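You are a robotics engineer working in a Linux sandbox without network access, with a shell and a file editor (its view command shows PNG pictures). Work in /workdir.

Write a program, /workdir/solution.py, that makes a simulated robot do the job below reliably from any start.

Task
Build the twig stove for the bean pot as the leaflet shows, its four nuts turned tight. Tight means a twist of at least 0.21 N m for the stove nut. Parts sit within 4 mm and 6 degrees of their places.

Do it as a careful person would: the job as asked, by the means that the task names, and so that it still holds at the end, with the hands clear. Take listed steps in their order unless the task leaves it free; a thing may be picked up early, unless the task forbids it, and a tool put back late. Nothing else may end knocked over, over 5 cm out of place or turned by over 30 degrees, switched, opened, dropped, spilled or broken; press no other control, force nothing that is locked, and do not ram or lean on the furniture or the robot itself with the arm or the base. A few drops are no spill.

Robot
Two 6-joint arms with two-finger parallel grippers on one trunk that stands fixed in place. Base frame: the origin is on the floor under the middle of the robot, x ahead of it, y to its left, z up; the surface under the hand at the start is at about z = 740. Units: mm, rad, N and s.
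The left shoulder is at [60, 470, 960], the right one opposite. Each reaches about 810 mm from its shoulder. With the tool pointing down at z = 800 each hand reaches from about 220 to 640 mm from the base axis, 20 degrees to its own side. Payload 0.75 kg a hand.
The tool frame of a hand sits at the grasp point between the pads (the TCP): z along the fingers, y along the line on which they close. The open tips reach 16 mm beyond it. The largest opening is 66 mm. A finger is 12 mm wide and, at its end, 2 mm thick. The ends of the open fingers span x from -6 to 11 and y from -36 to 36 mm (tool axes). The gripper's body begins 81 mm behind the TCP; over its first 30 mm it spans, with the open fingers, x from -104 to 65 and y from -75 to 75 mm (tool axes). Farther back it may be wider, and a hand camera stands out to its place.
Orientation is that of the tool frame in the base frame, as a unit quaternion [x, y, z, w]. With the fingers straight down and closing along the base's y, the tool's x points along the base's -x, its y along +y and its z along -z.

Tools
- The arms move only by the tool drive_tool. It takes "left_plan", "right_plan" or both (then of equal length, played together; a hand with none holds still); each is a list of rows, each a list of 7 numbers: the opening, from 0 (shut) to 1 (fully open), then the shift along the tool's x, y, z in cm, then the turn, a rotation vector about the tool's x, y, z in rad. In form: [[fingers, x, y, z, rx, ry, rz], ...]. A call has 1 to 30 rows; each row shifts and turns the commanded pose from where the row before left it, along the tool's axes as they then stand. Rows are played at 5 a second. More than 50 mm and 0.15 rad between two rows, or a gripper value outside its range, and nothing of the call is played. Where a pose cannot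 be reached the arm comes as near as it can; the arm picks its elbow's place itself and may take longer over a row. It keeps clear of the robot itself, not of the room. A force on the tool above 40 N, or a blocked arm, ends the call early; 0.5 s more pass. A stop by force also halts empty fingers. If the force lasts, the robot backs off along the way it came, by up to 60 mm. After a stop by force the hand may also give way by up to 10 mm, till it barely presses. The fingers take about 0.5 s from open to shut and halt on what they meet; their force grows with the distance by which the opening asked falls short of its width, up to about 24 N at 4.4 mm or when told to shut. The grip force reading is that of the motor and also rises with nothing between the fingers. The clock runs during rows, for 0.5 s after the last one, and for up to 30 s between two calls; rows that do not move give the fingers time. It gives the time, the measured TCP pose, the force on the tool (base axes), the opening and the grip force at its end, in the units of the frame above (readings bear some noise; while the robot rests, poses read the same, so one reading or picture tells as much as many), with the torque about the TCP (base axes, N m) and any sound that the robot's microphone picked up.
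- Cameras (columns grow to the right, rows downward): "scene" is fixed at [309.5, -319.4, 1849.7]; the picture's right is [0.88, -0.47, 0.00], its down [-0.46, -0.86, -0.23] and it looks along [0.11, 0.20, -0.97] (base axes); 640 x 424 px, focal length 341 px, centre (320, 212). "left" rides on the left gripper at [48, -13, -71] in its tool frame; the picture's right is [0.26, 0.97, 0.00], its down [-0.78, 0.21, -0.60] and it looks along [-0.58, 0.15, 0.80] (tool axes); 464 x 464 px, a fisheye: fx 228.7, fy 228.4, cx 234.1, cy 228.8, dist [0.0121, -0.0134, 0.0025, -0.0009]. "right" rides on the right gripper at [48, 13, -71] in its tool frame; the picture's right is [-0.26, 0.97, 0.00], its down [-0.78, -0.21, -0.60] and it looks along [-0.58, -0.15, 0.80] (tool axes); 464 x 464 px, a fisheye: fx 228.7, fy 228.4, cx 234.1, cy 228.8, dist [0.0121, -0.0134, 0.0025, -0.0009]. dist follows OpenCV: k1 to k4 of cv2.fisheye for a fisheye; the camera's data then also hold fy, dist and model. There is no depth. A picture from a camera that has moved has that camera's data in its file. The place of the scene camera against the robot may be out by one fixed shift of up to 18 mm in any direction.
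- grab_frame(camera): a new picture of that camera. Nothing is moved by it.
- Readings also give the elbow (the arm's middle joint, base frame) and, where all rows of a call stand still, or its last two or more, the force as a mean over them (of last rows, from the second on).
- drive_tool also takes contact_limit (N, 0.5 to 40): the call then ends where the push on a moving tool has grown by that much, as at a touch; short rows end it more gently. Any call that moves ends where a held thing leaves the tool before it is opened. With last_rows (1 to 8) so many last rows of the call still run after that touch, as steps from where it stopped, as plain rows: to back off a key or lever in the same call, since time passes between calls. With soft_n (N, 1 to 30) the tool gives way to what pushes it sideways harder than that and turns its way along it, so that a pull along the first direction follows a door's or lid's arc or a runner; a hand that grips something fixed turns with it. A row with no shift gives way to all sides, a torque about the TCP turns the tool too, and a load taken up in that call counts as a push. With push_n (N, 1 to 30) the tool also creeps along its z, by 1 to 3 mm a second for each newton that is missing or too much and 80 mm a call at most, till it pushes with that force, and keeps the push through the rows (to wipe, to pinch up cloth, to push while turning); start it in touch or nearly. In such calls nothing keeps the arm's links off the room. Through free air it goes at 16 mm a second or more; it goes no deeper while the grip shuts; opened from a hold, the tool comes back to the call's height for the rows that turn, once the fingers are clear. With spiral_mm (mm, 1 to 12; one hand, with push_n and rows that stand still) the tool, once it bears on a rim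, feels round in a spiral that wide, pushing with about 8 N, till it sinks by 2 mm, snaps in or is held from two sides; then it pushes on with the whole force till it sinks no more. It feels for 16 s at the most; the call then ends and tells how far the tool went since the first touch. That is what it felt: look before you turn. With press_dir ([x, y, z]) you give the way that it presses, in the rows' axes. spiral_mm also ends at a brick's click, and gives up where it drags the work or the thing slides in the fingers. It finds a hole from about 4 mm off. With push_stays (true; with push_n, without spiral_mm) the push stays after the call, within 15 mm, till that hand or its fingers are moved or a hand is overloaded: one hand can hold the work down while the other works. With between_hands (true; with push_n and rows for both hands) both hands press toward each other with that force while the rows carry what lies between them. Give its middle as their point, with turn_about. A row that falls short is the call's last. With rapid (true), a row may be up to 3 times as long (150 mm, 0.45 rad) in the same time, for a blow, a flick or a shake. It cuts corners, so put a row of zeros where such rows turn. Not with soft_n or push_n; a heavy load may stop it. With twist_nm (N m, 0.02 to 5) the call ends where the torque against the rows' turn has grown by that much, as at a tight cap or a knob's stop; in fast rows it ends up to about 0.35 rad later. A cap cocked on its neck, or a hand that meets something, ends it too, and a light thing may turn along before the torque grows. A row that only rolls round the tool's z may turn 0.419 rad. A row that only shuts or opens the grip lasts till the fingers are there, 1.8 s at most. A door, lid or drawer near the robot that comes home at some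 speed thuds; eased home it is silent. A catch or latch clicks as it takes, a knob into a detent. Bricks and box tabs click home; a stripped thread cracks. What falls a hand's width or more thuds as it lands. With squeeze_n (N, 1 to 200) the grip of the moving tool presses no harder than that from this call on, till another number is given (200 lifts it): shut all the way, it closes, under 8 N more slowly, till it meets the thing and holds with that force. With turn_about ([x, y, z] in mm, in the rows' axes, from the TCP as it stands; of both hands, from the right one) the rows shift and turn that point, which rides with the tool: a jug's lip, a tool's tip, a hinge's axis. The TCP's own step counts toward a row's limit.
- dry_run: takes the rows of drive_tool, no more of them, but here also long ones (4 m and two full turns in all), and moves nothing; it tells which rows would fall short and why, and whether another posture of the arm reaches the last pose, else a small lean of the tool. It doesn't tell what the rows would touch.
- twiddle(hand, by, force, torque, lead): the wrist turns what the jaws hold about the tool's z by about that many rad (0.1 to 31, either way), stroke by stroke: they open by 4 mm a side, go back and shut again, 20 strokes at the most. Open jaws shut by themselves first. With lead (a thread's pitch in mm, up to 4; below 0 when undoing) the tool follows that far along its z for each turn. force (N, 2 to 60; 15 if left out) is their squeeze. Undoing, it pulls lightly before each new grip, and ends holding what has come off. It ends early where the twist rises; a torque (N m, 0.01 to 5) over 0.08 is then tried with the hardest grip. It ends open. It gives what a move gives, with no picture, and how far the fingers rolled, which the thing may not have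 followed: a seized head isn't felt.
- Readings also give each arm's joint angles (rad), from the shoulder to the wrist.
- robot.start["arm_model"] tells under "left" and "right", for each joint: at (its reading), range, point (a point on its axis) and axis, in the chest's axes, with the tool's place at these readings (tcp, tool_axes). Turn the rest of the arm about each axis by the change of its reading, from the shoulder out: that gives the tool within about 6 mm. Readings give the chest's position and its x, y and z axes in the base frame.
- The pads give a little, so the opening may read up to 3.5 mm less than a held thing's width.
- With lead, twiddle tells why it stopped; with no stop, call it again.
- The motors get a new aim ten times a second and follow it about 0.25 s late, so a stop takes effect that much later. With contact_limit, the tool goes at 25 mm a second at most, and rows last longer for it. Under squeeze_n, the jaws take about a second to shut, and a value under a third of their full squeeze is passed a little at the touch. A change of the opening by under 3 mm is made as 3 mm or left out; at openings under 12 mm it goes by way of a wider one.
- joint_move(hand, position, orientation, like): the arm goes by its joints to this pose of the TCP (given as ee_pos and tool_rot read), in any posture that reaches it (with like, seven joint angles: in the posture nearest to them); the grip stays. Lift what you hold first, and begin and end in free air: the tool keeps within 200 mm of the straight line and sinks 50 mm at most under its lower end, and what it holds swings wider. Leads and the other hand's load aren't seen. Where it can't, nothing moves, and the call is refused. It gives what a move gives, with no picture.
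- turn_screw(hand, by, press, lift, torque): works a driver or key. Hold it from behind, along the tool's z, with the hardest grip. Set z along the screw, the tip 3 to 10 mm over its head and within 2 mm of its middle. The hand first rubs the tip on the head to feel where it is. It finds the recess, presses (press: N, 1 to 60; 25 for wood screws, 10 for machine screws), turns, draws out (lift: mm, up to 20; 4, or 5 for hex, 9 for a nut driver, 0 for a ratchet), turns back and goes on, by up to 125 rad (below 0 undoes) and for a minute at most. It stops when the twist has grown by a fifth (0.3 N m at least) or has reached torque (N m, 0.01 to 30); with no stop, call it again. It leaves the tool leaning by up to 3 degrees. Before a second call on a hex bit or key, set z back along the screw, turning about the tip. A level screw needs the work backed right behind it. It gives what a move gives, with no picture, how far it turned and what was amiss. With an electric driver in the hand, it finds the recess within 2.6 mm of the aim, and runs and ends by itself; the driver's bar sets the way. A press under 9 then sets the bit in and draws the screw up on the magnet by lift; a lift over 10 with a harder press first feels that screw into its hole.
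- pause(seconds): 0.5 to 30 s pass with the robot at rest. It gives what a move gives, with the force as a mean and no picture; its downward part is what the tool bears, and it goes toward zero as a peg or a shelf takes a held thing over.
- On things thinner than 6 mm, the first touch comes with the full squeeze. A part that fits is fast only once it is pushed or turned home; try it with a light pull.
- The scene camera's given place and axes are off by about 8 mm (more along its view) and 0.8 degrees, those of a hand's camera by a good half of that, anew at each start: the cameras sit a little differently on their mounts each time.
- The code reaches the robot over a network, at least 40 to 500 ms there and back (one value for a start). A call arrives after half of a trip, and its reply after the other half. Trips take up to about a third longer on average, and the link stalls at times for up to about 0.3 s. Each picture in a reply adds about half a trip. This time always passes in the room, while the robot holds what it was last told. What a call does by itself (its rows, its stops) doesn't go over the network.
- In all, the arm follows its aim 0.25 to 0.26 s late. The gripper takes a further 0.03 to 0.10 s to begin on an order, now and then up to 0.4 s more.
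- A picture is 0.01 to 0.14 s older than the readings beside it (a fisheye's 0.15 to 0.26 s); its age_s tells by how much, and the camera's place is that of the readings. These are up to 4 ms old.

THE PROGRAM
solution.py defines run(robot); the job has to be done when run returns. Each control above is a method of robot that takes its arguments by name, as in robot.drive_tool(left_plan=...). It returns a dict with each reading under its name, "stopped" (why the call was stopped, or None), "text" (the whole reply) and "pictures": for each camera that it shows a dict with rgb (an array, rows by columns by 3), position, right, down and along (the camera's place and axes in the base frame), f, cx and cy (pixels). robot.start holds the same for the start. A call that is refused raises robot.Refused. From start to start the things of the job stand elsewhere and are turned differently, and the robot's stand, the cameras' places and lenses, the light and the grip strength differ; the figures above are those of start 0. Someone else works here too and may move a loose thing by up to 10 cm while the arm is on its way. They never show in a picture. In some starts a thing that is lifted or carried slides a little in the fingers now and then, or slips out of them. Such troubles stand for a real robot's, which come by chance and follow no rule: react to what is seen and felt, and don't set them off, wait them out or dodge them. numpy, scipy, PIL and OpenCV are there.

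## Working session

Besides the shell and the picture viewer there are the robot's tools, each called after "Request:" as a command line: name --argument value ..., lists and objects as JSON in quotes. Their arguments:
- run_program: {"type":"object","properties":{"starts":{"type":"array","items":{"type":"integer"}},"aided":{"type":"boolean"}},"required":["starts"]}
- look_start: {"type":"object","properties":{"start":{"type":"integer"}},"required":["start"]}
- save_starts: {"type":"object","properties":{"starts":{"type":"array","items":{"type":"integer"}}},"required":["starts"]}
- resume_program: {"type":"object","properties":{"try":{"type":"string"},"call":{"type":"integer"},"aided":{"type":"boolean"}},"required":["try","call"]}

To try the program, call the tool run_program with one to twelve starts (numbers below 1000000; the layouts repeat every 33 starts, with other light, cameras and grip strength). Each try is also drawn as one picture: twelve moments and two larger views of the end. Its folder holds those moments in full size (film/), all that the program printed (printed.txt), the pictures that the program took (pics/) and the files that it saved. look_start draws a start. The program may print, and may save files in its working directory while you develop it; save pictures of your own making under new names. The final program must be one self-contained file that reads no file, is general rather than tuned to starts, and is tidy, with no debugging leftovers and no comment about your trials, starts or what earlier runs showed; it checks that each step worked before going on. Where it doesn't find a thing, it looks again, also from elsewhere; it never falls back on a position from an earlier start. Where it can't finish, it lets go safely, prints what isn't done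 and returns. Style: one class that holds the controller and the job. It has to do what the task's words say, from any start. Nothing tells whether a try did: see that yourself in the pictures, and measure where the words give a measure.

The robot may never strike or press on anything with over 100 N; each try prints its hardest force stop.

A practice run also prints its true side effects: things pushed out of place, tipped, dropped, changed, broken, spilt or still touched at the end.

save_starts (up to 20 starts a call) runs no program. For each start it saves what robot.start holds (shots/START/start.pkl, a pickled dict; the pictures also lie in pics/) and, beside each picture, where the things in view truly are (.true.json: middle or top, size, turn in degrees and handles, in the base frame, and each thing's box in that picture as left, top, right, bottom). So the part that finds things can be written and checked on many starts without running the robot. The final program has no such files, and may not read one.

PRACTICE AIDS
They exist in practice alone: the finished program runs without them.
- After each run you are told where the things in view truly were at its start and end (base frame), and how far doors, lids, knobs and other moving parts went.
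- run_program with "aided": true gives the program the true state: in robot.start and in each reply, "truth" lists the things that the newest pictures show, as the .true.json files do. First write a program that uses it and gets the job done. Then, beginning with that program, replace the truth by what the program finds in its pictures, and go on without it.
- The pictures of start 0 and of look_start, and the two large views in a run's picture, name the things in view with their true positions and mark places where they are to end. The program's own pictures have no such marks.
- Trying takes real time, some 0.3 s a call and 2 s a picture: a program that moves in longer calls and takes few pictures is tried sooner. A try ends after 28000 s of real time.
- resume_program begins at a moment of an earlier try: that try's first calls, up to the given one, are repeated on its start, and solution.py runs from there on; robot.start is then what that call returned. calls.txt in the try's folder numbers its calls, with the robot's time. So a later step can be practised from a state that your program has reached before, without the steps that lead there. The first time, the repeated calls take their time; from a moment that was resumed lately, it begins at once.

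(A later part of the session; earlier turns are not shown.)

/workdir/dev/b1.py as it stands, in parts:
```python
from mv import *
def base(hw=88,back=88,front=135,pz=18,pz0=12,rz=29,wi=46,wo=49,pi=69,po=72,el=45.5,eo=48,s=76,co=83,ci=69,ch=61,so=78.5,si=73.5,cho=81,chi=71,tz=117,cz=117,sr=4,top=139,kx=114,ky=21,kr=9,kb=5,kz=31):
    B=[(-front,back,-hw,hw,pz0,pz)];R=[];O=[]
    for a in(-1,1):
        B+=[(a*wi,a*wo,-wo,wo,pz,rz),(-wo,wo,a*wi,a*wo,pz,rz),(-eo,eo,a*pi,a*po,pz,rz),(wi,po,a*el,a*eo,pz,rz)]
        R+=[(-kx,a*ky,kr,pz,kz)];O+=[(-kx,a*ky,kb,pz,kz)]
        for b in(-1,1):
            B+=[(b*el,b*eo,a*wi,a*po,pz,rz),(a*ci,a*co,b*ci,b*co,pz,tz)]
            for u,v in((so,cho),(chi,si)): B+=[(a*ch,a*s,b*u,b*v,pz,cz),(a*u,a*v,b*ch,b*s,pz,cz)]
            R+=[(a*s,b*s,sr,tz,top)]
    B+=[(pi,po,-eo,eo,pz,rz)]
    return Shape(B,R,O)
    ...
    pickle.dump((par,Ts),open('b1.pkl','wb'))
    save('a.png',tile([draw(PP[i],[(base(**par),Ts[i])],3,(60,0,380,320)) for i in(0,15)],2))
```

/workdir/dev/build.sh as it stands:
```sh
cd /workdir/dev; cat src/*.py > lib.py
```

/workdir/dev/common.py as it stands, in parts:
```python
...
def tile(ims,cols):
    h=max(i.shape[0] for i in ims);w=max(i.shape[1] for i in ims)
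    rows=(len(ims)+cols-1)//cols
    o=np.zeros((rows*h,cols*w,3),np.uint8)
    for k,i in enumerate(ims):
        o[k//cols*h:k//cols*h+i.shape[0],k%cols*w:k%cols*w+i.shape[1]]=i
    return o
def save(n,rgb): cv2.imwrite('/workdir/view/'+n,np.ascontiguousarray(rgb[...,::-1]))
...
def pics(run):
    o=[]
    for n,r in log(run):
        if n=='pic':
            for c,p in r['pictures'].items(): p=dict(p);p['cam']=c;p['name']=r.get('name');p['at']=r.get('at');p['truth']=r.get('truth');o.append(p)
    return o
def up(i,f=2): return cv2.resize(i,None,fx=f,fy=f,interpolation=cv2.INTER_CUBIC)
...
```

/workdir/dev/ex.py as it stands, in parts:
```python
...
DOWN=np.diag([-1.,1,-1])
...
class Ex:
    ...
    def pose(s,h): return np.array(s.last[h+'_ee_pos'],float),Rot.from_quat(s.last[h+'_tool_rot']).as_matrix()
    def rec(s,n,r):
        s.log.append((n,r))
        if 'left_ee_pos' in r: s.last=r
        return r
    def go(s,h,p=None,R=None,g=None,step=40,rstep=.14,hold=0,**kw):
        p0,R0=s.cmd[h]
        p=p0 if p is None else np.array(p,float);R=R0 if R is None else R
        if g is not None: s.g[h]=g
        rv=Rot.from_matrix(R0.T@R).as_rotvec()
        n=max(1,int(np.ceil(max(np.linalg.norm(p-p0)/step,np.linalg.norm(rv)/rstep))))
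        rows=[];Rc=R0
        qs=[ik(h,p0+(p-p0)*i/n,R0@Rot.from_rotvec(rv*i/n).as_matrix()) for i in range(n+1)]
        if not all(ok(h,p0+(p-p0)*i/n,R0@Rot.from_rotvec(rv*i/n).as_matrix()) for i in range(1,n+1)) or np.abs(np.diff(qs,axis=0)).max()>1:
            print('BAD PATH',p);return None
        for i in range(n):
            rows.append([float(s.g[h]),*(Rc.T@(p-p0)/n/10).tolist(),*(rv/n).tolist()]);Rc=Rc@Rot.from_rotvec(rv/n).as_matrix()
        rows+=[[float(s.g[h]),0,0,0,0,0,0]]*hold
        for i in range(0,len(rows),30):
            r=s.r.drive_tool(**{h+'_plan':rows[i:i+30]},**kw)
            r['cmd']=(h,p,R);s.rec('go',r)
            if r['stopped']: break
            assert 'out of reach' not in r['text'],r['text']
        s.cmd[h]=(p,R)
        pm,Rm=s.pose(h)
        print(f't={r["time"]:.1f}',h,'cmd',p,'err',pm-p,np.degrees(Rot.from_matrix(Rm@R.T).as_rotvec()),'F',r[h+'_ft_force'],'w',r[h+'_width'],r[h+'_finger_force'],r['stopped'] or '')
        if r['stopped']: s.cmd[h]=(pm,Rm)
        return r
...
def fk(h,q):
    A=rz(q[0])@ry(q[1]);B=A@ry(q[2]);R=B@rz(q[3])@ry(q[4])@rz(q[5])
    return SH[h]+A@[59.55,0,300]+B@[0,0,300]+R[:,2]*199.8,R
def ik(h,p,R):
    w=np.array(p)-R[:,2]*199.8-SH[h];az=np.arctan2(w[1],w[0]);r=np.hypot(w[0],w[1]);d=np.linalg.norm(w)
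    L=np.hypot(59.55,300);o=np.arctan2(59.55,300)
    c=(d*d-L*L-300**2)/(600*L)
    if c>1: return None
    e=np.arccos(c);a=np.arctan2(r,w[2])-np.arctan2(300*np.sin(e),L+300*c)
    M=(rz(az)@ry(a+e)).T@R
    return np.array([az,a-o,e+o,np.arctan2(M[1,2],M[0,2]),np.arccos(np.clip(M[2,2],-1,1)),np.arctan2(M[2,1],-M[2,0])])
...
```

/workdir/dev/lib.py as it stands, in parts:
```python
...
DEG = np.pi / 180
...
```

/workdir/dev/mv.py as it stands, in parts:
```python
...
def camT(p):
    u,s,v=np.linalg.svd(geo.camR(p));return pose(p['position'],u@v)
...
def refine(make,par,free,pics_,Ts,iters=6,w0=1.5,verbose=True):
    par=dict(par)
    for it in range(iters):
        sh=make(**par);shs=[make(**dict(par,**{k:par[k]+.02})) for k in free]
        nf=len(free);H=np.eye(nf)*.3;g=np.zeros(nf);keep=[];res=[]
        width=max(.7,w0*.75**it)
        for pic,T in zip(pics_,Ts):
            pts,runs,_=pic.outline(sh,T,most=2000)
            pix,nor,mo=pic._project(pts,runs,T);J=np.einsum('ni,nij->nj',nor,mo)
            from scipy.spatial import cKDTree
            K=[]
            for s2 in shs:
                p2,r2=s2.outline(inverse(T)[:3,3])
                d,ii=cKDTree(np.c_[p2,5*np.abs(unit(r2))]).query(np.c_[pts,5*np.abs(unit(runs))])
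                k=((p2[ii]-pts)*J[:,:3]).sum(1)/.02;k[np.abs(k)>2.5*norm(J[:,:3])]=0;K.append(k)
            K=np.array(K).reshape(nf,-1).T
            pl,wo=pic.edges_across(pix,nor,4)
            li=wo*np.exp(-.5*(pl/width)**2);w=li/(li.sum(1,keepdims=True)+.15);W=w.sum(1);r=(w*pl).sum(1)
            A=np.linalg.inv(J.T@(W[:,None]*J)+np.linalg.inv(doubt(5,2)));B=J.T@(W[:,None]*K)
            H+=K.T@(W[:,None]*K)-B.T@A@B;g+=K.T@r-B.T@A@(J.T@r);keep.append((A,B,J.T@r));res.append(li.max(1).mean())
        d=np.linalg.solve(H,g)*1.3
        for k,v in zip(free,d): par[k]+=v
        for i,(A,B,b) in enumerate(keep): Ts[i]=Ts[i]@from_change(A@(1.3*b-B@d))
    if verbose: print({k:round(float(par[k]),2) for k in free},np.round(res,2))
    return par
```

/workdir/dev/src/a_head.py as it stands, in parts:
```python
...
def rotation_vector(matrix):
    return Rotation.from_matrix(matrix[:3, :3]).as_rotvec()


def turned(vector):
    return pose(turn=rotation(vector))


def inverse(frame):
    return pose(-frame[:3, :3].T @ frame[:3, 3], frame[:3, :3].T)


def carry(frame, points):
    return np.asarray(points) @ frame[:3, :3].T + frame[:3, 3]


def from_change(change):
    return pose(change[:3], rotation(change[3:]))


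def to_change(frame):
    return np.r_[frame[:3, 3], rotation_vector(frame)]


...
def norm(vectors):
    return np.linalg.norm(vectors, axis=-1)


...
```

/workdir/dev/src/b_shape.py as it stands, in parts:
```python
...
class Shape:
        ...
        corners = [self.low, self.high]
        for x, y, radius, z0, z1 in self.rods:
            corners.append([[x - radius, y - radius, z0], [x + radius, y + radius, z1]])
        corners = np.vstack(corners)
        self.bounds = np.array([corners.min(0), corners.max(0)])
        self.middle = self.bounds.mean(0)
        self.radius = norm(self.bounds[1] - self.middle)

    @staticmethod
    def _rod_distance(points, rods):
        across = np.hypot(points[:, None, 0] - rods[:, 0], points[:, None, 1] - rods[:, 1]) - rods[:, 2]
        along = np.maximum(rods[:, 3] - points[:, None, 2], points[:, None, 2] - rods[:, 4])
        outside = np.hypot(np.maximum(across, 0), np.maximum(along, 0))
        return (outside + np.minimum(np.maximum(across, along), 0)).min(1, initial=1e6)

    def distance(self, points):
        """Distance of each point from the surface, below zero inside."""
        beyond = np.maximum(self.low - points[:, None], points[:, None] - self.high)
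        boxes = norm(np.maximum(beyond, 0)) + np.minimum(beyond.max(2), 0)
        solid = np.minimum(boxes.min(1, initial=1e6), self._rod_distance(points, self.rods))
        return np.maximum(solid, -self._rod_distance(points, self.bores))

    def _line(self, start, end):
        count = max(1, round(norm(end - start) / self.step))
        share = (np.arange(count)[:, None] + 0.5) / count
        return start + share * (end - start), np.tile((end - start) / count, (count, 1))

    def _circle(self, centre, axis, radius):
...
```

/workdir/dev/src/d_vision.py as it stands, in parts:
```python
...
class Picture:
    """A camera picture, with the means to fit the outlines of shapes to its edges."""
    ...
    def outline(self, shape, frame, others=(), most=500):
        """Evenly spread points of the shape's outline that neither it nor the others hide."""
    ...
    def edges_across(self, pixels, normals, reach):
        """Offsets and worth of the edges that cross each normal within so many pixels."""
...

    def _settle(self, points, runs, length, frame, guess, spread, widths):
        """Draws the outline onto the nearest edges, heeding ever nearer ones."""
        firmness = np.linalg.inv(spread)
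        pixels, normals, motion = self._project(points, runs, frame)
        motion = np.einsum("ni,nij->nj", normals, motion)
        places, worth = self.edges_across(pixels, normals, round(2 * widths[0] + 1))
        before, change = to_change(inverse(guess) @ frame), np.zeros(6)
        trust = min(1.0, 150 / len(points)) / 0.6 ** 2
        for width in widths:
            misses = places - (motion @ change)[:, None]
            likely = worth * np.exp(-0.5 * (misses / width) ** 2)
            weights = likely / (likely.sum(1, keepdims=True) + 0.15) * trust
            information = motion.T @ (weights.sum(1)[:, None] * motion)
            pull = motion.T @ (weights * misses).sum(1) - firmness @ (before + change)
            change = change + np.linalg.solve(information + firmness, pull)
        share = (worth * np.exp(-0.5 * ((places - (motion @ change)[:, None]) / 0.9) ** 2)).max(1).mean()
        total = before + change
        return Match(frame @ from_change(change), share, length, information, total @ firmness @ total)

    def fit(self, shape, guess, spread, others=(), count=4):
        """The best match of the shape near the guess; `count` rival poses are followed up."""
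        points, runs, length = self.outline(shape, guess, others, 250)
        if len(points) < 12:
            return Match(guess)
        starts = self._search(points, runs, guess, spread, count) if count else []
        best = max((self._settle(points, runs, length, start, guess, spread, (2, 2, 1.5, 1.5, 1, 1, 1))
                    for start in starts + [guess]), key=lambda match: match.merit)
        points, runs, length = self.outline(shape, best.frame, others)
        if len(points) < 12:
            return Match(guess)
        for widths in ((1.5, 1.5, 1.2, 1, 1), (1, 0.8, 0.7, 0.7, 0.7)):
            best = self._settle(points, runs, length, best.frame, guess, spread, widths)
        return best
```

View /workdir/view/a.png

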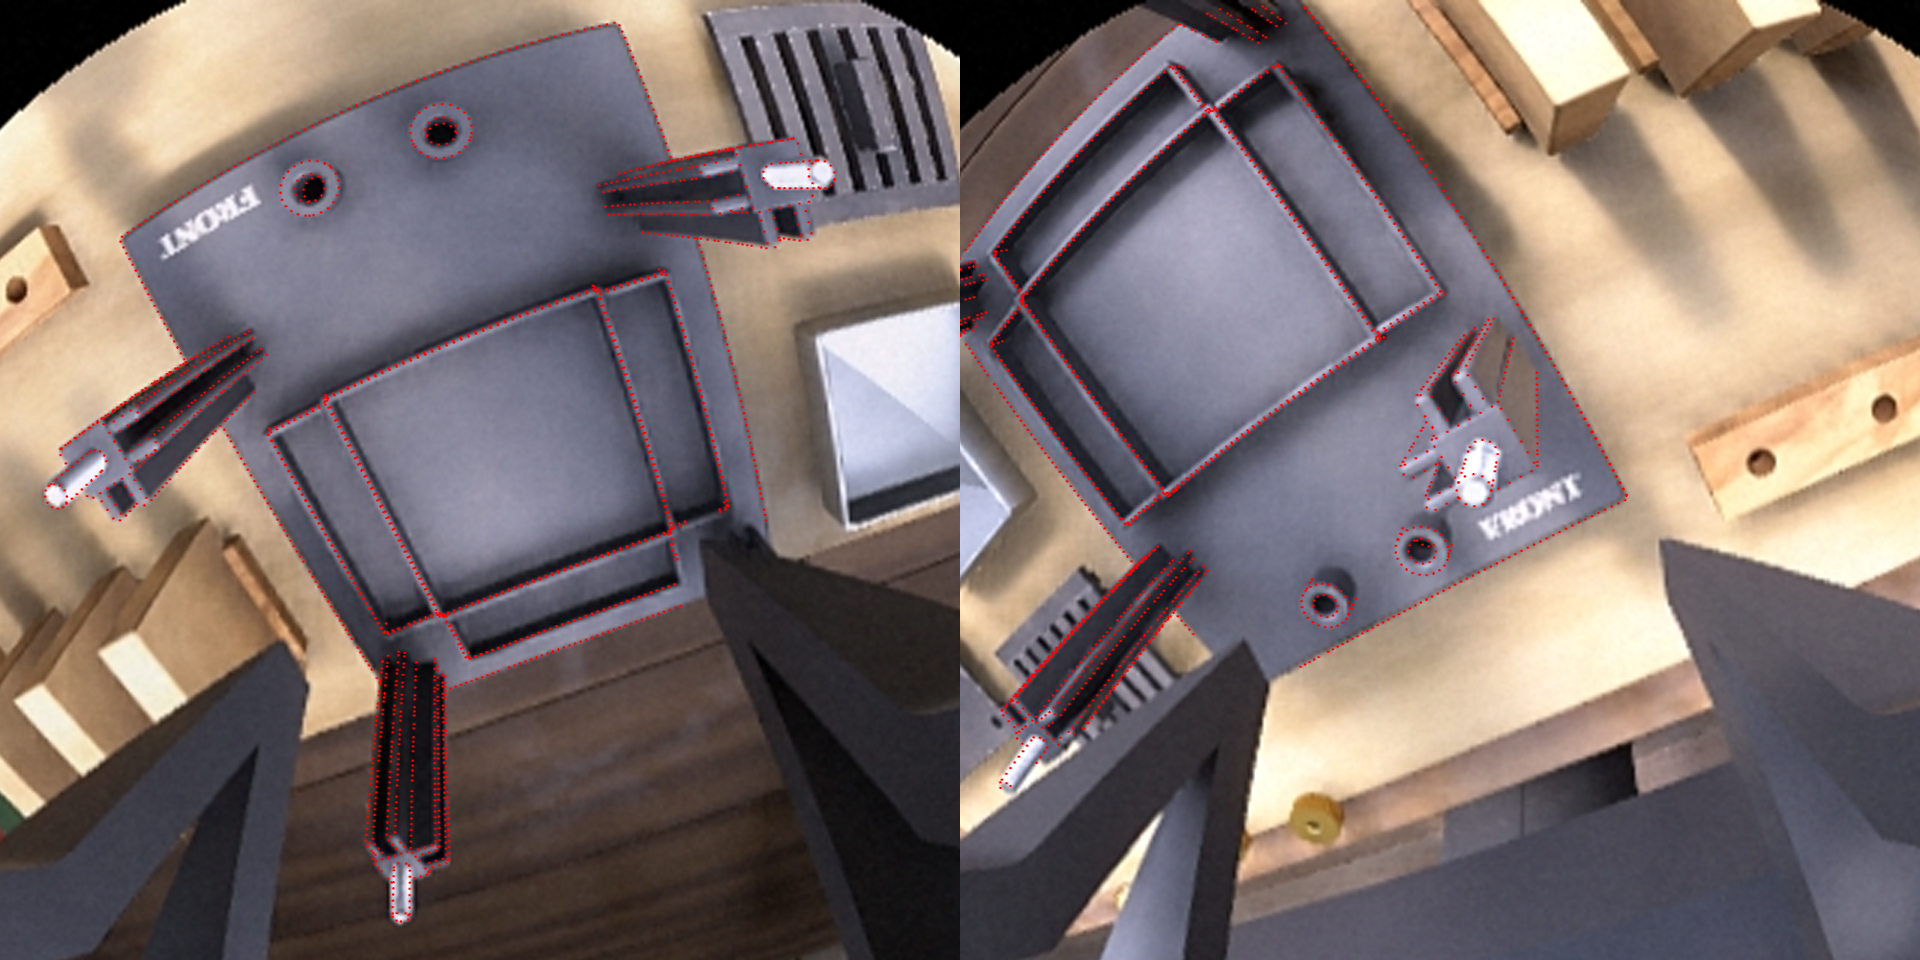

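```bash
cd /workdir/dev; python3 - <<'E'
s=open('src/d_vision.py').read()
s=s.replace('''    def _settle(self, points, runs, length, frame, guess, spread, widths):''','''    @staticmethod
    def _own_edges(pixels, normals, places, spacing):
        """Which of the edges lie nearer to their own line of the outline than to one beside it."""
        pixels, normals = pixels.astype(np.float32), normals.astype(np.float32)
        tangents = normals[:, ::-1] * np.float32([1, -1])
        across, along = (ways @ pixels.T - (ways * pixels).sum(1, keepdims=True) for ways in (normals, tangents))
        across *= (np.abs(along) < 0.6 * spacing) & (np.abs(normals @ normals.T) > 0.9)
        upper = np.where(across > 0.8, across, np.inf).min(1, keepdims=True)
        lower = np.where(across < -0.8, across, -np.inf).max(1, keepdims=True)
        return (places < 0.6 * upper) & (places > 0.6 * lower)

    def _settle(self, points, runs, length, frame, guess, spread, widths):''')
s=s.replace('''        before, change = to_change(''','''        if widths[0] <= 1:
            worth *= self._own_edges(pixels, normals, places, length / len(points))
        before, change = to_change(''')
s=s.replace("((1.5, 1.5, 1.2, 1, 1), (1, 0.8, 0.7, 0.7, 0.7))","((1.5, 1.5, 1.2, 1, 1), (1, 0.8, 0.7, 0.7), (0.7, 0.7, 0.7))")
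open('src/d_vision.py','w').write(s)
s=open('mv.py').read()
s=s.replace("pts,runs,_=pic.outline(sh,T,most=2000)","pts,runs,ln=pic.outline(sh,T,most=1500)").replace("pl,wo=pic.edges_across(pix,nor,4)","pl,wo=pic.edges_across(pix,nor,4);wo*=pic._own_edges(pix,nor,pl*1.2,ln/len(pts))")
open('mv.py','w').write(s)
E
sh build.sh; sed -i "s/pz0=12,rz=29/pz0=10,rz=28/; s/pi=69,po=72,el=45.5,eo=48,s=76,co=83,ci=69,ch=61,so=78.5,si=73.5,cho=81,chi=71,tz=117,cz=117,sr=4/pi=69,po=72,el=45,eo=48,s=76,co=83,ci=69,ch=61,so=78.5,si=73.5,cho=81.5,chi=70.5,tz=120,cz=119,sr=3/" b1.py; sed -i "s/,3,(60,0,380,320)) for i in(0,15)\],2/,7,c) for i,c in((13,(185,100,275,190))),(14,(180,90,270,180)),(17,(180,95,270,185)))],3/; s/275,190)))/275,190))/" b1.py; python3 b1.py | cut -c330-
```

```text
 0.14s | 0.69 0.12s | {'back': 87.6, 'front': 135.33, 'pz': 19.28, 'pz0': 9.54, 'rz': 29.48, 'wi': 46.4, 'wo': 48.94, 'pi': 70.0, 'po': 72.54, 'el': 44.7, 'eo': 47.28, 's': 75.56, 'co': 82.68, 'ci': 68.76, 'ch': 60.97, 'so': 78.17, 'si': 73.25, 'cho': 81.07, 'chi': 70.02, 'tz': 119.83, 'cz': 118.94, 'sr': 2.63, 'kx': 114.11, 'ky': 21.17, 'kr': 9.0, 'kb': 4.56, 'kz': 32.9} [0.67 0.65 0.65 0.63 0.65 0.65 0.67 0.65 0.65 0.67 0.64 0.64 0.62 0.67 0.62 0.64 0.61 0.67 0.63 0.63 0.66 0.68 0.66 0.64 0.68 0.64 0.68]
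 'kb': 4.57, 'kz': 32.88} [0.67 0.65 0.65 0.63 0.65 0.65 0.67 0.65 0.65 0.67 0.64 0.63 0.62 0.68 0.62 0.64 0.61 0.67 0.63 0.63 0.66 0.68 0.66 0.65 0.68 0.64 0.68]
```

View /workdir/view/a.png

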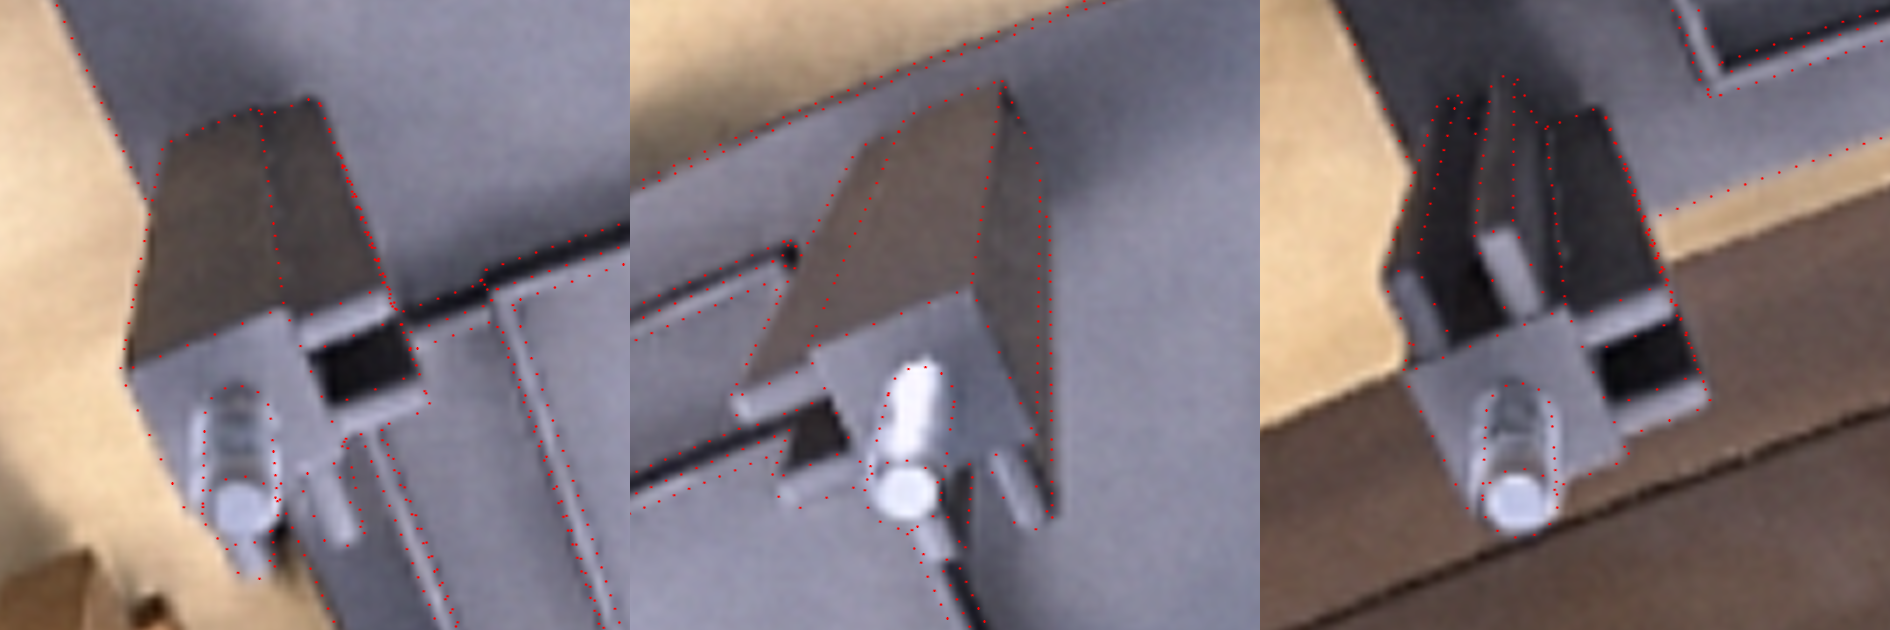

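```bash
cd /workdir/dev; cat > k1.py <<'E'
from mv import *
import ex
from scipy.optimize import least_squares
par,Ts=pickle.load(open('b1.pkl','rb'))
P=pics(6)[:13]+pics((7,6))[:14];W=pose((442.5,-108,752));h='right'
def rd(p): return pose(p['at'][h+'_ee_pos'],Rotation.from_quat(p['at'][h+'_tool_rot']).as_matrix())
M=pose((48.3,12.9,-70.6),Rotation.from_matrix([(inverse(rd(p))@camT(p))[:3,:3] for p in P]).mean().as_matrix())
print(np.round(M,5).tolist())
Q=[ex.ik(h,rd(p)[:3,3],(camT(p)@inverse(M))[:3,:3]) for p in P]
def dq(m):
    o=[]
    for q,T in zip(Q,Ts):
        t=W@inverse(T)@inverse(M@from_change(m));o.append(ex.ik(h,t[:3,3],t[:3,:3])-q)
    return np.array(o)*1000
s=least_squares(lambda m:np.r_[(dq(m)-dq(m).mean(0)).ravel()/3,m[:3]/3,m[3:]/.005],np.zeros(6));print(s.x)
for p,q,d,T in zip(P,Q,dq(s.x),Ts):
    t=W@inverse(T)@inverse(M@from_change(s.x))
    print(q,np.round(d).astype(int),np.round(t[:3,3]-rd(p)[:3,3],1),np.round(rotation_vector(t@inverse(rd(p)))/DEG,1))
E
python3 k1.py
```

```text
[[-0.25668, -0.77553, -0.57677, 48.3], [0.9665, -0.20576, -0.15345, 12.9], [0.00033, -0.59684, 0.80236, -70.6], [0.0, 0.0, 0.0, 1.0]]
[ 4.65 -6.48 -3.81 -0.   -0.   -0.  ]
[ 0.78  0.49  1.3  -0.    1.28  0.78] [  1 -22  18  19 -26  98] [-2.2  3.5  6. ] [ 2.3 -0.2 -5.8]
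[ 0.76  0.49  1.32 -0.    1.27 -0.02] [  1 -21  17  20 -24  98] [-2.   3.5  5.9] [ 2.2 -0.1 -5.8]
[ 0.74  0.49  1.3   0.    1.28 -0.83] [ -1 -22  19  21 -25  97] [-2.   3.1  5.6] [ 2.2 -0.  -5.9]
[ 0.73  0.52  1.25  0.    1.3  -1.63] [  0 -24  21  19 -26  99] [-2.2  3.   6. ] [ 2.2 -0.2 -5.9]
[ 0.73  0.56  1.18 -0.    1.32 -2.41] [ -2 -24  22  21 -27  96] [-1.7  2.6  5.8] [ 2.2 -0.1 -5.8]
[ 0.74  0.51  1.3  -0.    1.27 -0.84] [ -2 -22  18  22 -24  96] [-1.8  3.   5.7] [ 2.2  0.  -5.9]
[ 0.77  0.51  1.29 -0.    1.28  0.78] [  1 -21  18  20 -27  98] [-2.1  3.7  5.6] [ 2.2 -0.2 -5.9]
[ 0.78  0.52  1.24 -0.    1.3   1.56] [ -1 -21  17  20 -25  98] [-1.8  3.3  6. ] [ 2.3 -0.  -5.9]
[ 0.78  0.56  1.18 -0.    1.32  2.34] [  1 -23  21  18 -27  99] [-2.   3.2  5.9] [ 2.3 -0.2 -5.8]
[ 0.78  0.51  1.29 -0.    1.28  0.78] [  1 -21  17  19 -25  99] [-2.1  3.9  6. ] [ 2.1 -0.1 -5.8]
[ 1.01  0.34  1.64 -0.45  0.99  1.22] [  7 -23  18  19 -22 102] [-6.5  3.7  4.5] [ 4.3  0.2 -4.9]
[ 0.75  0.08  2.02  0.02  0.53 -0.06] [  2 -28  19  15 -21 103] [-2.9  0.5  7.7] [ 3.8  1.2 -5.4]
[ 0.5   0.34  1.61  0.45  1.02 -1.27] [ -8 -23  19  22 -22  90] [ 1.1 -1.2  7. ] [ 1.5  1.5 -6.1]
[0.71 0.28 1.68 0.   1.14 0.71] [ -1 -24  18  22 -26  96] [-1.9  2.9  5.2] [ 2.2 -0.4 -6.1]
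[ 0.77  0.3   1.64  0.    1.15 -0.8 ] [  1 -23  16  21 -22  98] [-2.6  3.2  5.7] [ 2.1 -0.1 -6. ]
[ 0.79  0.26  1.73 -0.01  1.13 -2.17] [  2 -22  14  20 -20 102] [-2.8  3.6  5.5] [ 2.1 -0.3 -6.2]
[ 0.74  0.3   1.64 -0.    1.15 -0.04] [  0 -24  18  23 -25  96] [-2.5  3.1  5.3] [ 2.3 -0.3 -5.9]
[0.53 0.72 0.93 0.01 1.44 0.53] [ -6 -28  34  23 -34  94] [-0.5  1.2  5.4] [ 2.1 -0.5 -5.8]
[0.54 0.63 1.13 0.01 1.35 2.1 ] [ -6 -26  27  22 -32  91] [0.  1.3 6. ] [ 2.1 -0.8 -5.8]
[ 0.93  0.66  1.05 -0.01  1.38  0.93] [  3 -21  20  19 -28 100] [-3.1  4.4  5.5] [ 2.2  0.2 -5.8]
[ 0.97  0.71  0.96 -0.01  1.43 -0.59] [  4 -20  18  18 -26 102] [-3.6  4.7  5.4] [ 2.1  0.2 -5.8]
[ 0.76  0.71  1.16 -0.    1.28  0.76] [ -2 -23  26  24 -32  94] [-1.5  3.3  4.9] [ 2.1 -0.2 -6. ]
[ 0.76  0.71  1.15 -0.    1.28 -0.81] [ -2 -24  30  24 -36  93] [-1.7  3.2  4.4] [ 2.1 -0.3 -5.8]
[ 0.76  0.71  1.15 -0.    1.28 -2.21] [ -3 -23  26  23 -32  95] [-1.3  3.   4.8] [ 2.  -0.2 -6. ]
[ 0.76  0.71  1.15 -0.    1.28  0.76] [ -3 -23  26  25 -32  94] [-1.2  3.1  5. ] [ 2.2 -0.2 -5.9]
[ 0.76  0.71  1.14 -0.    1.28  2.33] [ -1 -21  23  20 -32  97] [-1.1  3.7  4.6] [ 2.  -0.4 -6. ]
[ 0.97  0.46  1.72 -0.19  0.87  1.09] [  5 -16  10  21 -17  99] [-4.   4.5  4.3] [ 2.6  0.2 -5.9]
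```

```bash
cd /workdir/dev; python3 -c "
from common import *
P=pics((7,6));A=[p['rgb'] for p in pics(6)[:33]+P[:14]]
m=np.mean(A,0)
def g(i): return (255*(np.clip(i/200,0,1))**.6).astype('u1')
ims=[up(g(m)[150:430,0:464],2),up(g(P[17]['rgb'])[150:430],2),up(g(P[15]['rgb'])[150:430],2),up(g(P[18]['rgb'])[150:430],2)]
save('a.png',tile(ims,2));print([p['at']['right_width'] for p in P[14:19]])
"
```

```text
[53.1, 39.9, 26.1, 12.9, 0.0]
```

View /workdir/view/a.png

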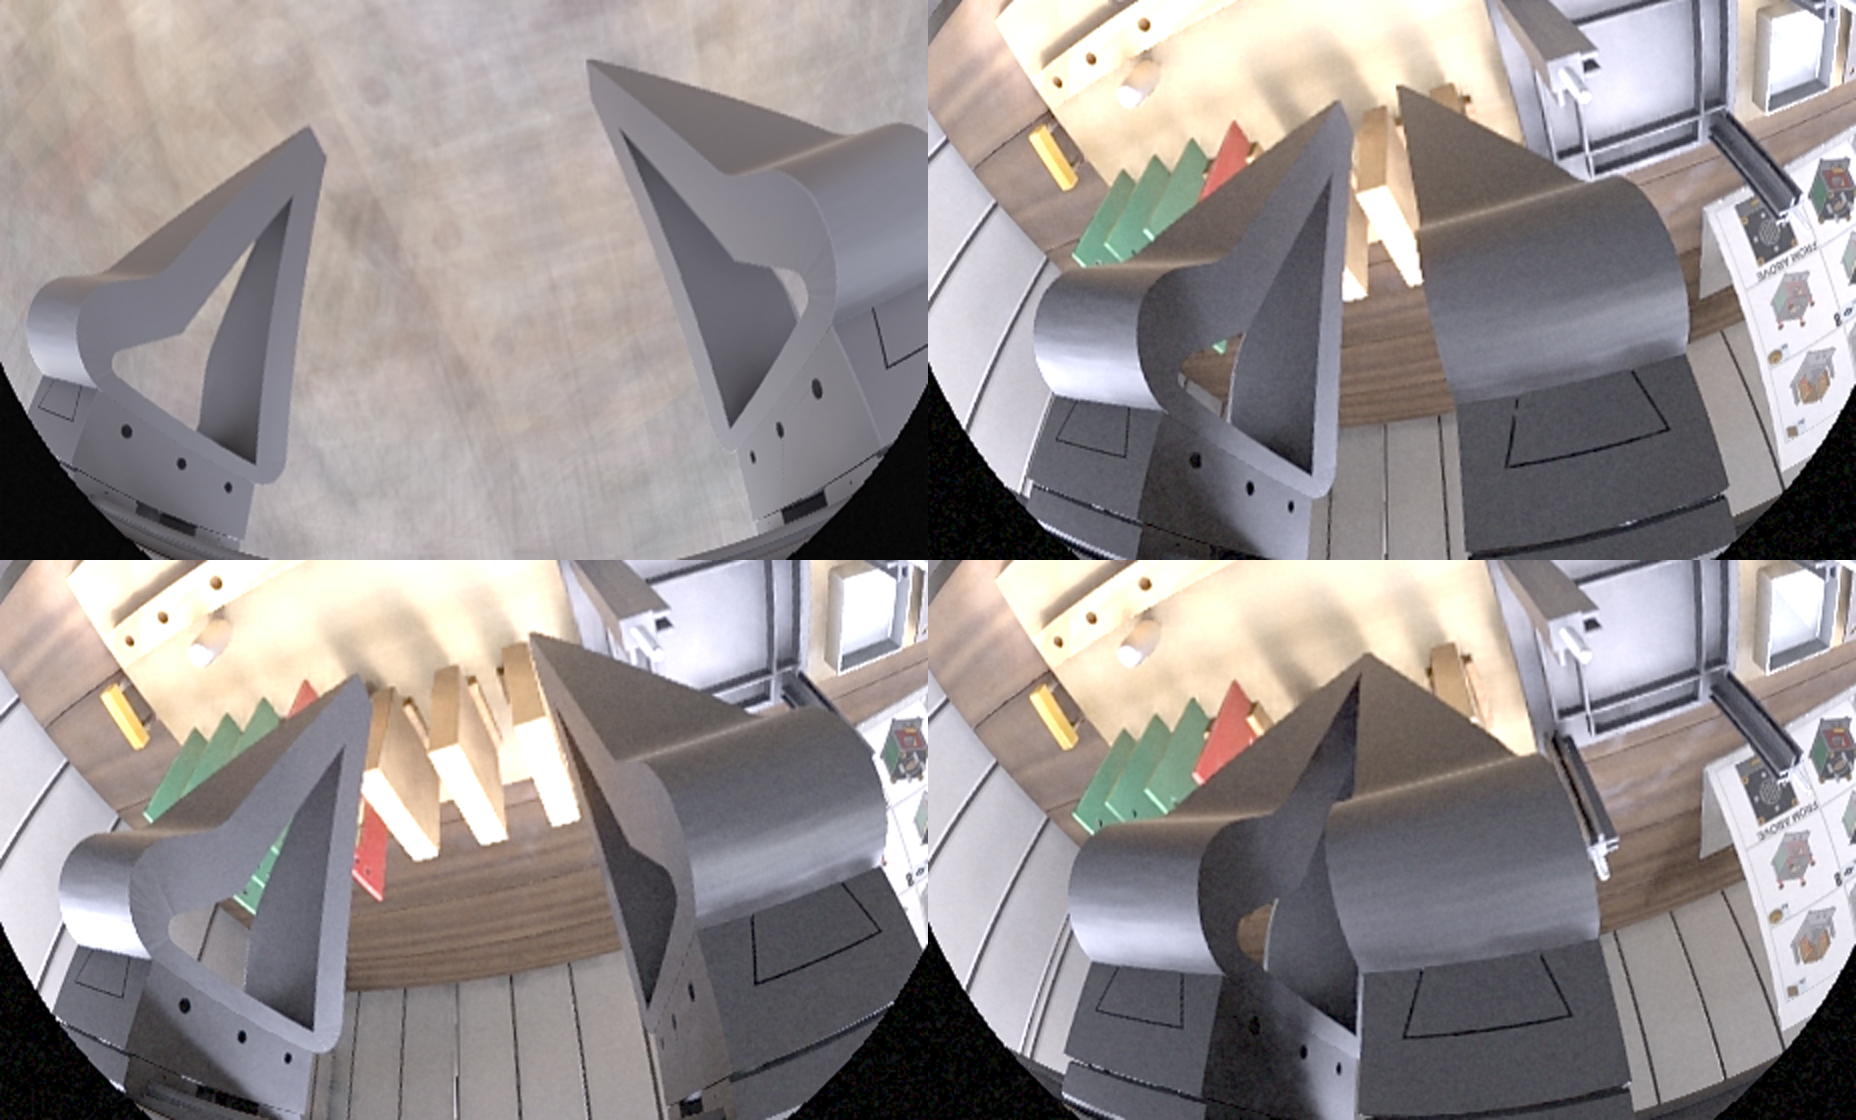

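```bash
cd /workdir/dev; cat > f1.py <<'E'
from mv import *
from scipy.optimize import least_squares
pic=Picture(pics(6)[0])
M=np.array([[-0.25668, -0.77553, -0.57677, 48.3], [0.9665, -0.20576, -0.15345, 12.9], [0.00033, -0.59684, 0.80236, -70.6], [0.0, 0.0, 0.0, 1.0]])
M=M@from_change(np.r_[4.65,-6.48,-3.81,0,0,0]);print(M[:3,3])
D={(66,0,0):dict(A=[(308,126),(587,60)],B=[(326,157),(589,96)],C=[(293,197),(621,129)],D=[(256,466),(730,428)],E=[(183,333),(738,263)],F=[(150,276),(732,175)],G=[(97,275),(838,135)],H1=[(127,432),(817,389)],H2=[(182,464),(780,430)],H3=[(228,488),(753,457)],I=[(287,455),(720,435)],J=[(97,388),(832,324)]),
(39.9,0,560):dict(A=[(360,674),(530,632)],B=[(373,703)],C=[(343,746),(559,709)],D=[(313,1031),(648,1005)],E=[(233,898)],F=[(200,838),(628,763)],G=[(138,840),(765,715)],H1=[(184,1005),(691,992)],H2=[(242,1037),(674,1023)],H3=[(288,1058)],J=[(153,960),(693,933)]),
(12.9,928,0):dict(A=[(1340,100),(1397,85)],B=[(1354,128)],C=[(1332,177)],D=[(1312,474)],E=[(1243,333)],F=[(1213,266),(1420,228)],G=[(1135,268),(1590,184)],H1=[(1195,460)],H2=[(1250,488)],H3=[(1291,507)],J=[(1168,412),(1458,402)],K=[(1054,399),(1686,356)]),
(0,928,560):dict(A=[(1366,653),(1366,653)],G=[(1172,823),(1518,757)],J=[(1224,975),(1364,972)],K=[(1092,962),(1596,940)],H2=[(1303,1052)],H3=[(1338,1068)])}
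N=sorted({k for d in D.values() for k in d})
def f(x):
    V=x[8:].reshape(-1,3);T=inverse(pose((0,x[0],0))@M@turned(x[1:4]));r=[]
    for i,((w,ox,oy),d) in enumerate(D.items()):
        for k,us in d.items():
            for s,u in zip((-1,1),us):
                p=(V[N.index(k)]+[0,(w+x[4+i])/2,0])*[1,s,1]
                r+=list(pic.pixels(carry(T,p))-((np.array(u)-[ox,oy]+.5)/2-.5+[0,150]))
    return np.r_[r,x[1:4]/.01,x[4:8]/.5]
s=least_squares(f,np.r_[np.zeros(8),np.tile([0,3,-20],len(N))])
print(s.x[:8],s.fun.std())
for k,v in zip(N,s.x[8:].reshape(-1,3)): print(k,v)
E
python3 f1.py
```

```text
[ 54.33  19.31 -69.79]
[-0.69 -0.   -0.   -0.   -0.6   0.64  0.9  -0.94] 1.3027388389676102
A [10.06 -0.15 17.85]
B [ 2.12 -1.27 16.56]
C [ 3.24  1.69 -0.2 ]
D [-14.35   6.32 -52.18]
E [ 11.88   5.85 -40.87]
F [ 21.91   5.48 -37.61]
G [ 19.95  23.46 -34.  ]
H1 [ 13.9    6.95 -58.84]
H2 [  2.36   6.86 -58.83]
H3 [ -9.39   6.99 -58.78]
I [-24.65   7.26 -48.96]
J [ 20.19   7.22 -55.7 ]
K [ 20.61  25.55 -56.17]
```

```bash
cd /workdir/dev; cat >> f1.py <<'E'
def f(x):
    V=x[20:].reshape(-1,3);T=inverse(pose((0,x[0],0))@M@turned(x[1:4]));r=[]
    for i,((w,ox,oy),d) in enumerate(D.items()):
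        for k,us in d.items():
            for s,u in zip((-1,1),us):
                v=V[N.index(k)]
                v=carry(from_change(s*np.r_[x[8],0,x[9:13]]),v)
                p=(v+[0,(w+x[4+i])/2,0])*[1,s,1]
                r+=list(pic.pixels(carry(T,p))-((np.array(u)-[ox,oy]+.5)/2-.5+[0,150]))
    return np.r_[r,x[1:4]/.02,x[4:8]/.5]
s=least_squares(f,np.r_[np.zeros(20),np.tile([0,3,-20],len(N))],loss='soft_l1',f_scale=.5)
print(s.x[:13],s.x[1:4]/DEG,s.x[10:13]/DEG,np.median(abs(s.fun)),s.fun.std())
for k,v in zip(N,s.x[20:].reshape(-1,3)): print(k,v)
E
python3 f1.py | tail -14
```

```text
[-1.29  0.    0.01 -0.01 -0.24  0.32  0.47 -1.54  0.43 -0.24 -1.39 -0.9  -2.68] [ 0.01  0.45 -0.59] [ -79.81  -51.82 -153.66] 0.2958166191115197 1.3670613155047102
A [ 9.21 11.61 15.56]
B [13.6   9.88  8.49]
C [ 0.9  -0.68  3.41]
D [-27.09 -35.33 -31.86]
E [-35.67 -22.12  -6.6 ]
F [-39.04 -17.73   2.25]
G [-31.84 -31.67  11.45]
H1 [-49.9  -31.68 -12.67]
H2 [-42.53 -34.7  -21.68]
H3 [-35.28 -37.73 -30.64]
I [-17.28 -38.45 -39.06]
J [-51.37 -28.76  -6.23]
K [-47.76 -44.1    2.95]
```

```bash
cd /workdir/dev; sed -i 's|return np.r_\[r,x\[1:4\]/.02,x\[4:8\]/.5\]|return np.r_[r,x[1:4]/.02,x[4:8]/.5,x[8:10],x[10:20]/.01]|' f1.py; cat >> f1.py <<'E'
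ks=[(w,k,s_) for (w,_,_),d in D.items() for k,us in d.items() for s_,u in zip((-1,1),us)]
print([(k,r.round(1).tolist()) for k,r in zip(ks,s.fun[:2*len(ks)].reshape(-1,2)) if norm(r)>1.2])
E
python3 f1.py | tail -15
```

```text
[-0.88 -0.    0.   -0.01 -0.24  0.33  0.46 -1.55  0.36 -0.18 -0.   -0.   -0.01] [-0.02  0.2  -0.49] [-0.12 -0.19 -0.3 ] 0.2692306252769754 1.3289034274169742
A [ 9.04  0.24 19.55]
B [ 0.6  -0.66 18.84]
C [1.89 2.47 1.84]
D [-16.28   7.13 -51.78]
E [ 11.42   6.11 -40.65]
F [ 21.15   5.97 -37.04]
G [ 20.11  23.95 -34.29]
H1 [ 13.06   7.58 -58.62]
H2 [  1.03   7.59 -58.56]
H3 [-10.9    7.61 -58.56]
I [-28.52   8.75 -49.15]
J [ 19.51   7.91 -55.44]
K [ 20.19  26.19 -56.07]
[((66, 'B', -1), [0.1, -1.5]), ((66, 'E', -1), [-2.6, 1.9]), ((66, 'F', -1), [-1.0, 1.8]), ((66, 'F', 1), [2.3, 0.9]), ((66, 'G', -1), [1.5, 0.6]), ((66, 'G', 1), [4.3, 1.2]), ((66, 'I', -1), [-0.1, 7.4]), ((66, 'J', -1), [1.2, 0.8]), ((39.9, 'A', -1), [-1.7, -0.2]), ((39.9, 'C', 1), [-0.6, -3.2]), ((39.9, 'D', 1), [0.2, 2.3]), ((39.9, 'E', -1), [1.8, -0.5]), ((39.9, 'F', -1), [2.7, -1.9]), ((39.9, 'F', 1), [-2.5, -0.2]), ((39.9, 'G', -1), [1.1, -3.7]), ((39.9, 'G', 1), [-0.1, 1.6]), ((39.9, 'J', 1), [2.1, -2.0]), ((12.9, 'B', -1), [-0.2, 1.7]), ((12.9, 'G', -1), [-5.9, -0.7]), ((12.9, 'G', 1), [-2.4, -0.4]), ((12.9, 'J', -1), [-2.1, -0.4]), ((0, 'A', -1), [2.3, 0.0]), ((0, 'G', -1), [-5.7, -0.4]), ((0, 'K', -1), [-0.5, 1.3])]
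```

```bash
cd /workdir; sed -i "s/^        print(f't=/        0 and print(f't=/" dev/ex.py; cat > solution.py <<'E'
import sys,os
sys.path.insert(0,'/workdir/dev')
from ex import *
def run(robot):
    e=Ex(robot);h='right'
    try:
        e.go('left',[300,330,1050])
        t=time.time()
        for P in([440,-90,960],[330,-350,930]):
            e.go(h,P,DOWN,hold=1)
            q0=ik(h,P,DOWN)
            for d in [20,40,42,44,45,46,47,48,44,40,36,32,28,24,20,16,12,8,4,0,-1,-2,-3,-4,-20,-40,-36,-32,-28,-24,-20,-16,-12,-8,-4,0,0,0,0]:
                e.go(h,*fk(h,q0+np.array([1,1,-1,1,1,1])*d/1000))
            r=robot.pause(seconds=10);r['cmd']=e.last['cmd'];e.rec('go',r)
        print(time.time()-t)
    finally: e.save()
E
```

```text
(no output)
```

Request:
run_program --starts '[6,41]'

```text
start 6: the program ran to its end; ended at 98 s after 83 calls; force stops 0; side effects: none; picture: runs/008_start6/film.png
truly, at the start (base frame, mm): stove base middle [419.0, -108.0, 821.0], turned -90.0 degrees; ash pan middle [477.0, 57.0, 763.0], turned -90.0 degrees; fire grate middle [352.0, 57.0, 766.0], turned -90.0 degrees; fire brick middle [462.0, -238.0, 795.0], turned 0.0 degrees; fire brick middle [462.0, -286.0, 795.0], turned 0.0 degrees; fire brick middle [462.0, -334.0, 795.0], turned 0.0 degrees; stove wall middle [457.0, -501.0, 801.0], turned 0.0 degrees; stove wall middle [457.0, -461.0, 801.0], turned 0.0 degrees; stove wall middle [457.0, -421.0, 801.0], turned 0.0 degrees; stove front middle [457.0, -381.0, 801.0], turned 0.0 degrees; stove top middle [442.0, 220.0, 771.0], turned -90.0 degrees; pot rest middle [554.0, -431.0, 762.0], turned -107.0 degrees; pot rest middle [328.0, -413.0, 774.0], turned 90.0 degrees; pot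 rest middle [267.0, -376.0, 774.0], turned 169.0 degrees; pot rest middle [209.0, -325.0, 762.0], turned -47.0 degrees; twig bar middle [347.0, -548.0, 758.0], turned -9.0 degrees
truly, at the end (base frame, mm): stove base middle [419.0, -108.0, 821.0], turned -90.0 degrees; ash pan middle [477.0, 57.0, 763.0], turned -90.0 degrees; fire grate middle [352.0, 57.0, 766.0], turned -90.0 degrees; fire brick middle [462.0, -238.0, 795.0], turned 0.0 degrees; fire brick middle [462.0, -286.0, 795.0], turned 0.0 degrees; fire brick middle [462.0, -334.0, 795.0], turned 0.0 degrees; stove wall middle [457.0, -501.0, 801.0], turned 0.0 degrees; stove wall middle [457.0, -461.0, 801.0], turned 0.0 degrees; stove wall middle [457.0, -421.0, 801.0], turned 0.0 degrees; stove front middle [457.0, -381.0, 801.0], turned 0.0 degrees; stove top middle [442.0, 220.0, 771.0], turned -90.0 degrees; pot rest middle [554.0, -431.0, 762.0], turned -107.0 degrees; pot rest middle [328.0, -413.0, 774.0], turned 90.0 degrees; pot rest middle [267.0, -376.0, 774.0], turned 169.0 degrees; pot rest middle [209.0, -325.0, 762.0], turned -47.0 degrees; twig bar middle [347.0, -548.0, 758.0], turned -9.0 degrees
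52.22126054763794

start 41: the program ran to its end; ended at 115 s after 83 calls; force stops 0; side effects: none; picture: runs/008_start41/film.png
truly, at the start (base frame, mm): stove base middle [418.0, -12.0, 821.0], turned -89.0 degrees; ash pan middle [239.0, 3.0, 763.0], turned 2.0 degrees; fire grate middle [350.0, 152.0, 766.0], turned -89.0 degrees; fire brick middle [463.0, -142.0, 795.0], turned 1.0 degrees; fire brick middle [463.0, -190.0, 795.0], turned 1.0 degrees; fire brick middle [464.0, -238.0, 795.0], turned 1.0 degrees; stove wall middle [460.0, -405.0, 801.0], turned 1.0 degrees; stove wall middle [460.0, -365.0, 801.0], turned 1.0 degrees; stove wall middle [460.0, -325.0, 801.0], turned 1.0 degrees; stove front middle [459.0, -285.0, 801.0], turned 1.0 degrees; stove top middle [438.0, 316.0, 771.0], turned -89.0 degrees; pot rest middle [379.0, -226.0, 774.0], turned 45.0 degrees; pot rest middle [216.0, -245.0, 762.0], turned -121.0 degrees; pot rest middle [260.0, -253.0, 774.0], turned -113.0 degrees; pot rest middle [210.0, -151.0, 762.0], turned -55.0 degrees; twig bar middle [221.0, -327.0, 764.0], turned 134.0 degrees
truly, at the end (base frame, mm): stove base middle [418.0, -12.0, 821.0], turned -89.0 degrees; ash pan middle [239.0, 3.0, 763.0], turned 2.0 degrees; fire grate middle [350.0, 152.0, 766.0], turned -89.0 degrees; fire brick middle [463.0, -142.0, 795.0], turned 1.0 degrees; fire brick middle [463.0, -190.0, 795.0], turned 1.0 degrees; fire brick middle [464.0, -238.0, 795.0], turned 1.0 degrees; stove wall middle [460.0, -405.0, 801.0], turned 1.0 degrees; stove wall middle [460.0, -365.0, 801.0], turned 1.0 degrees; stove wall middle [460.0, -325.0, 801.0], turned 1.0 degrees; stove front middle [459.0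, -285.0, 801.0], turned 1.0 degrees; stove top middle [438.0, 316.0, 771.0], turned -89.0 degrees; pot rest middle [379.0, -226.0, 774.0], turned 45.0 degrees; pot rest middle [216.0, -245.0, 762.0], turned -121.0 degrees; pot rest middle [260.0, -253.0, 774.0], turned -113.0 degrees; pot rest middle [210.0, -151.0, 762.0], turned -55.0 degrees; twig bar middle [221.0, -327.0, 764.0], turned 134.0 degrees
61.27857160568237
```

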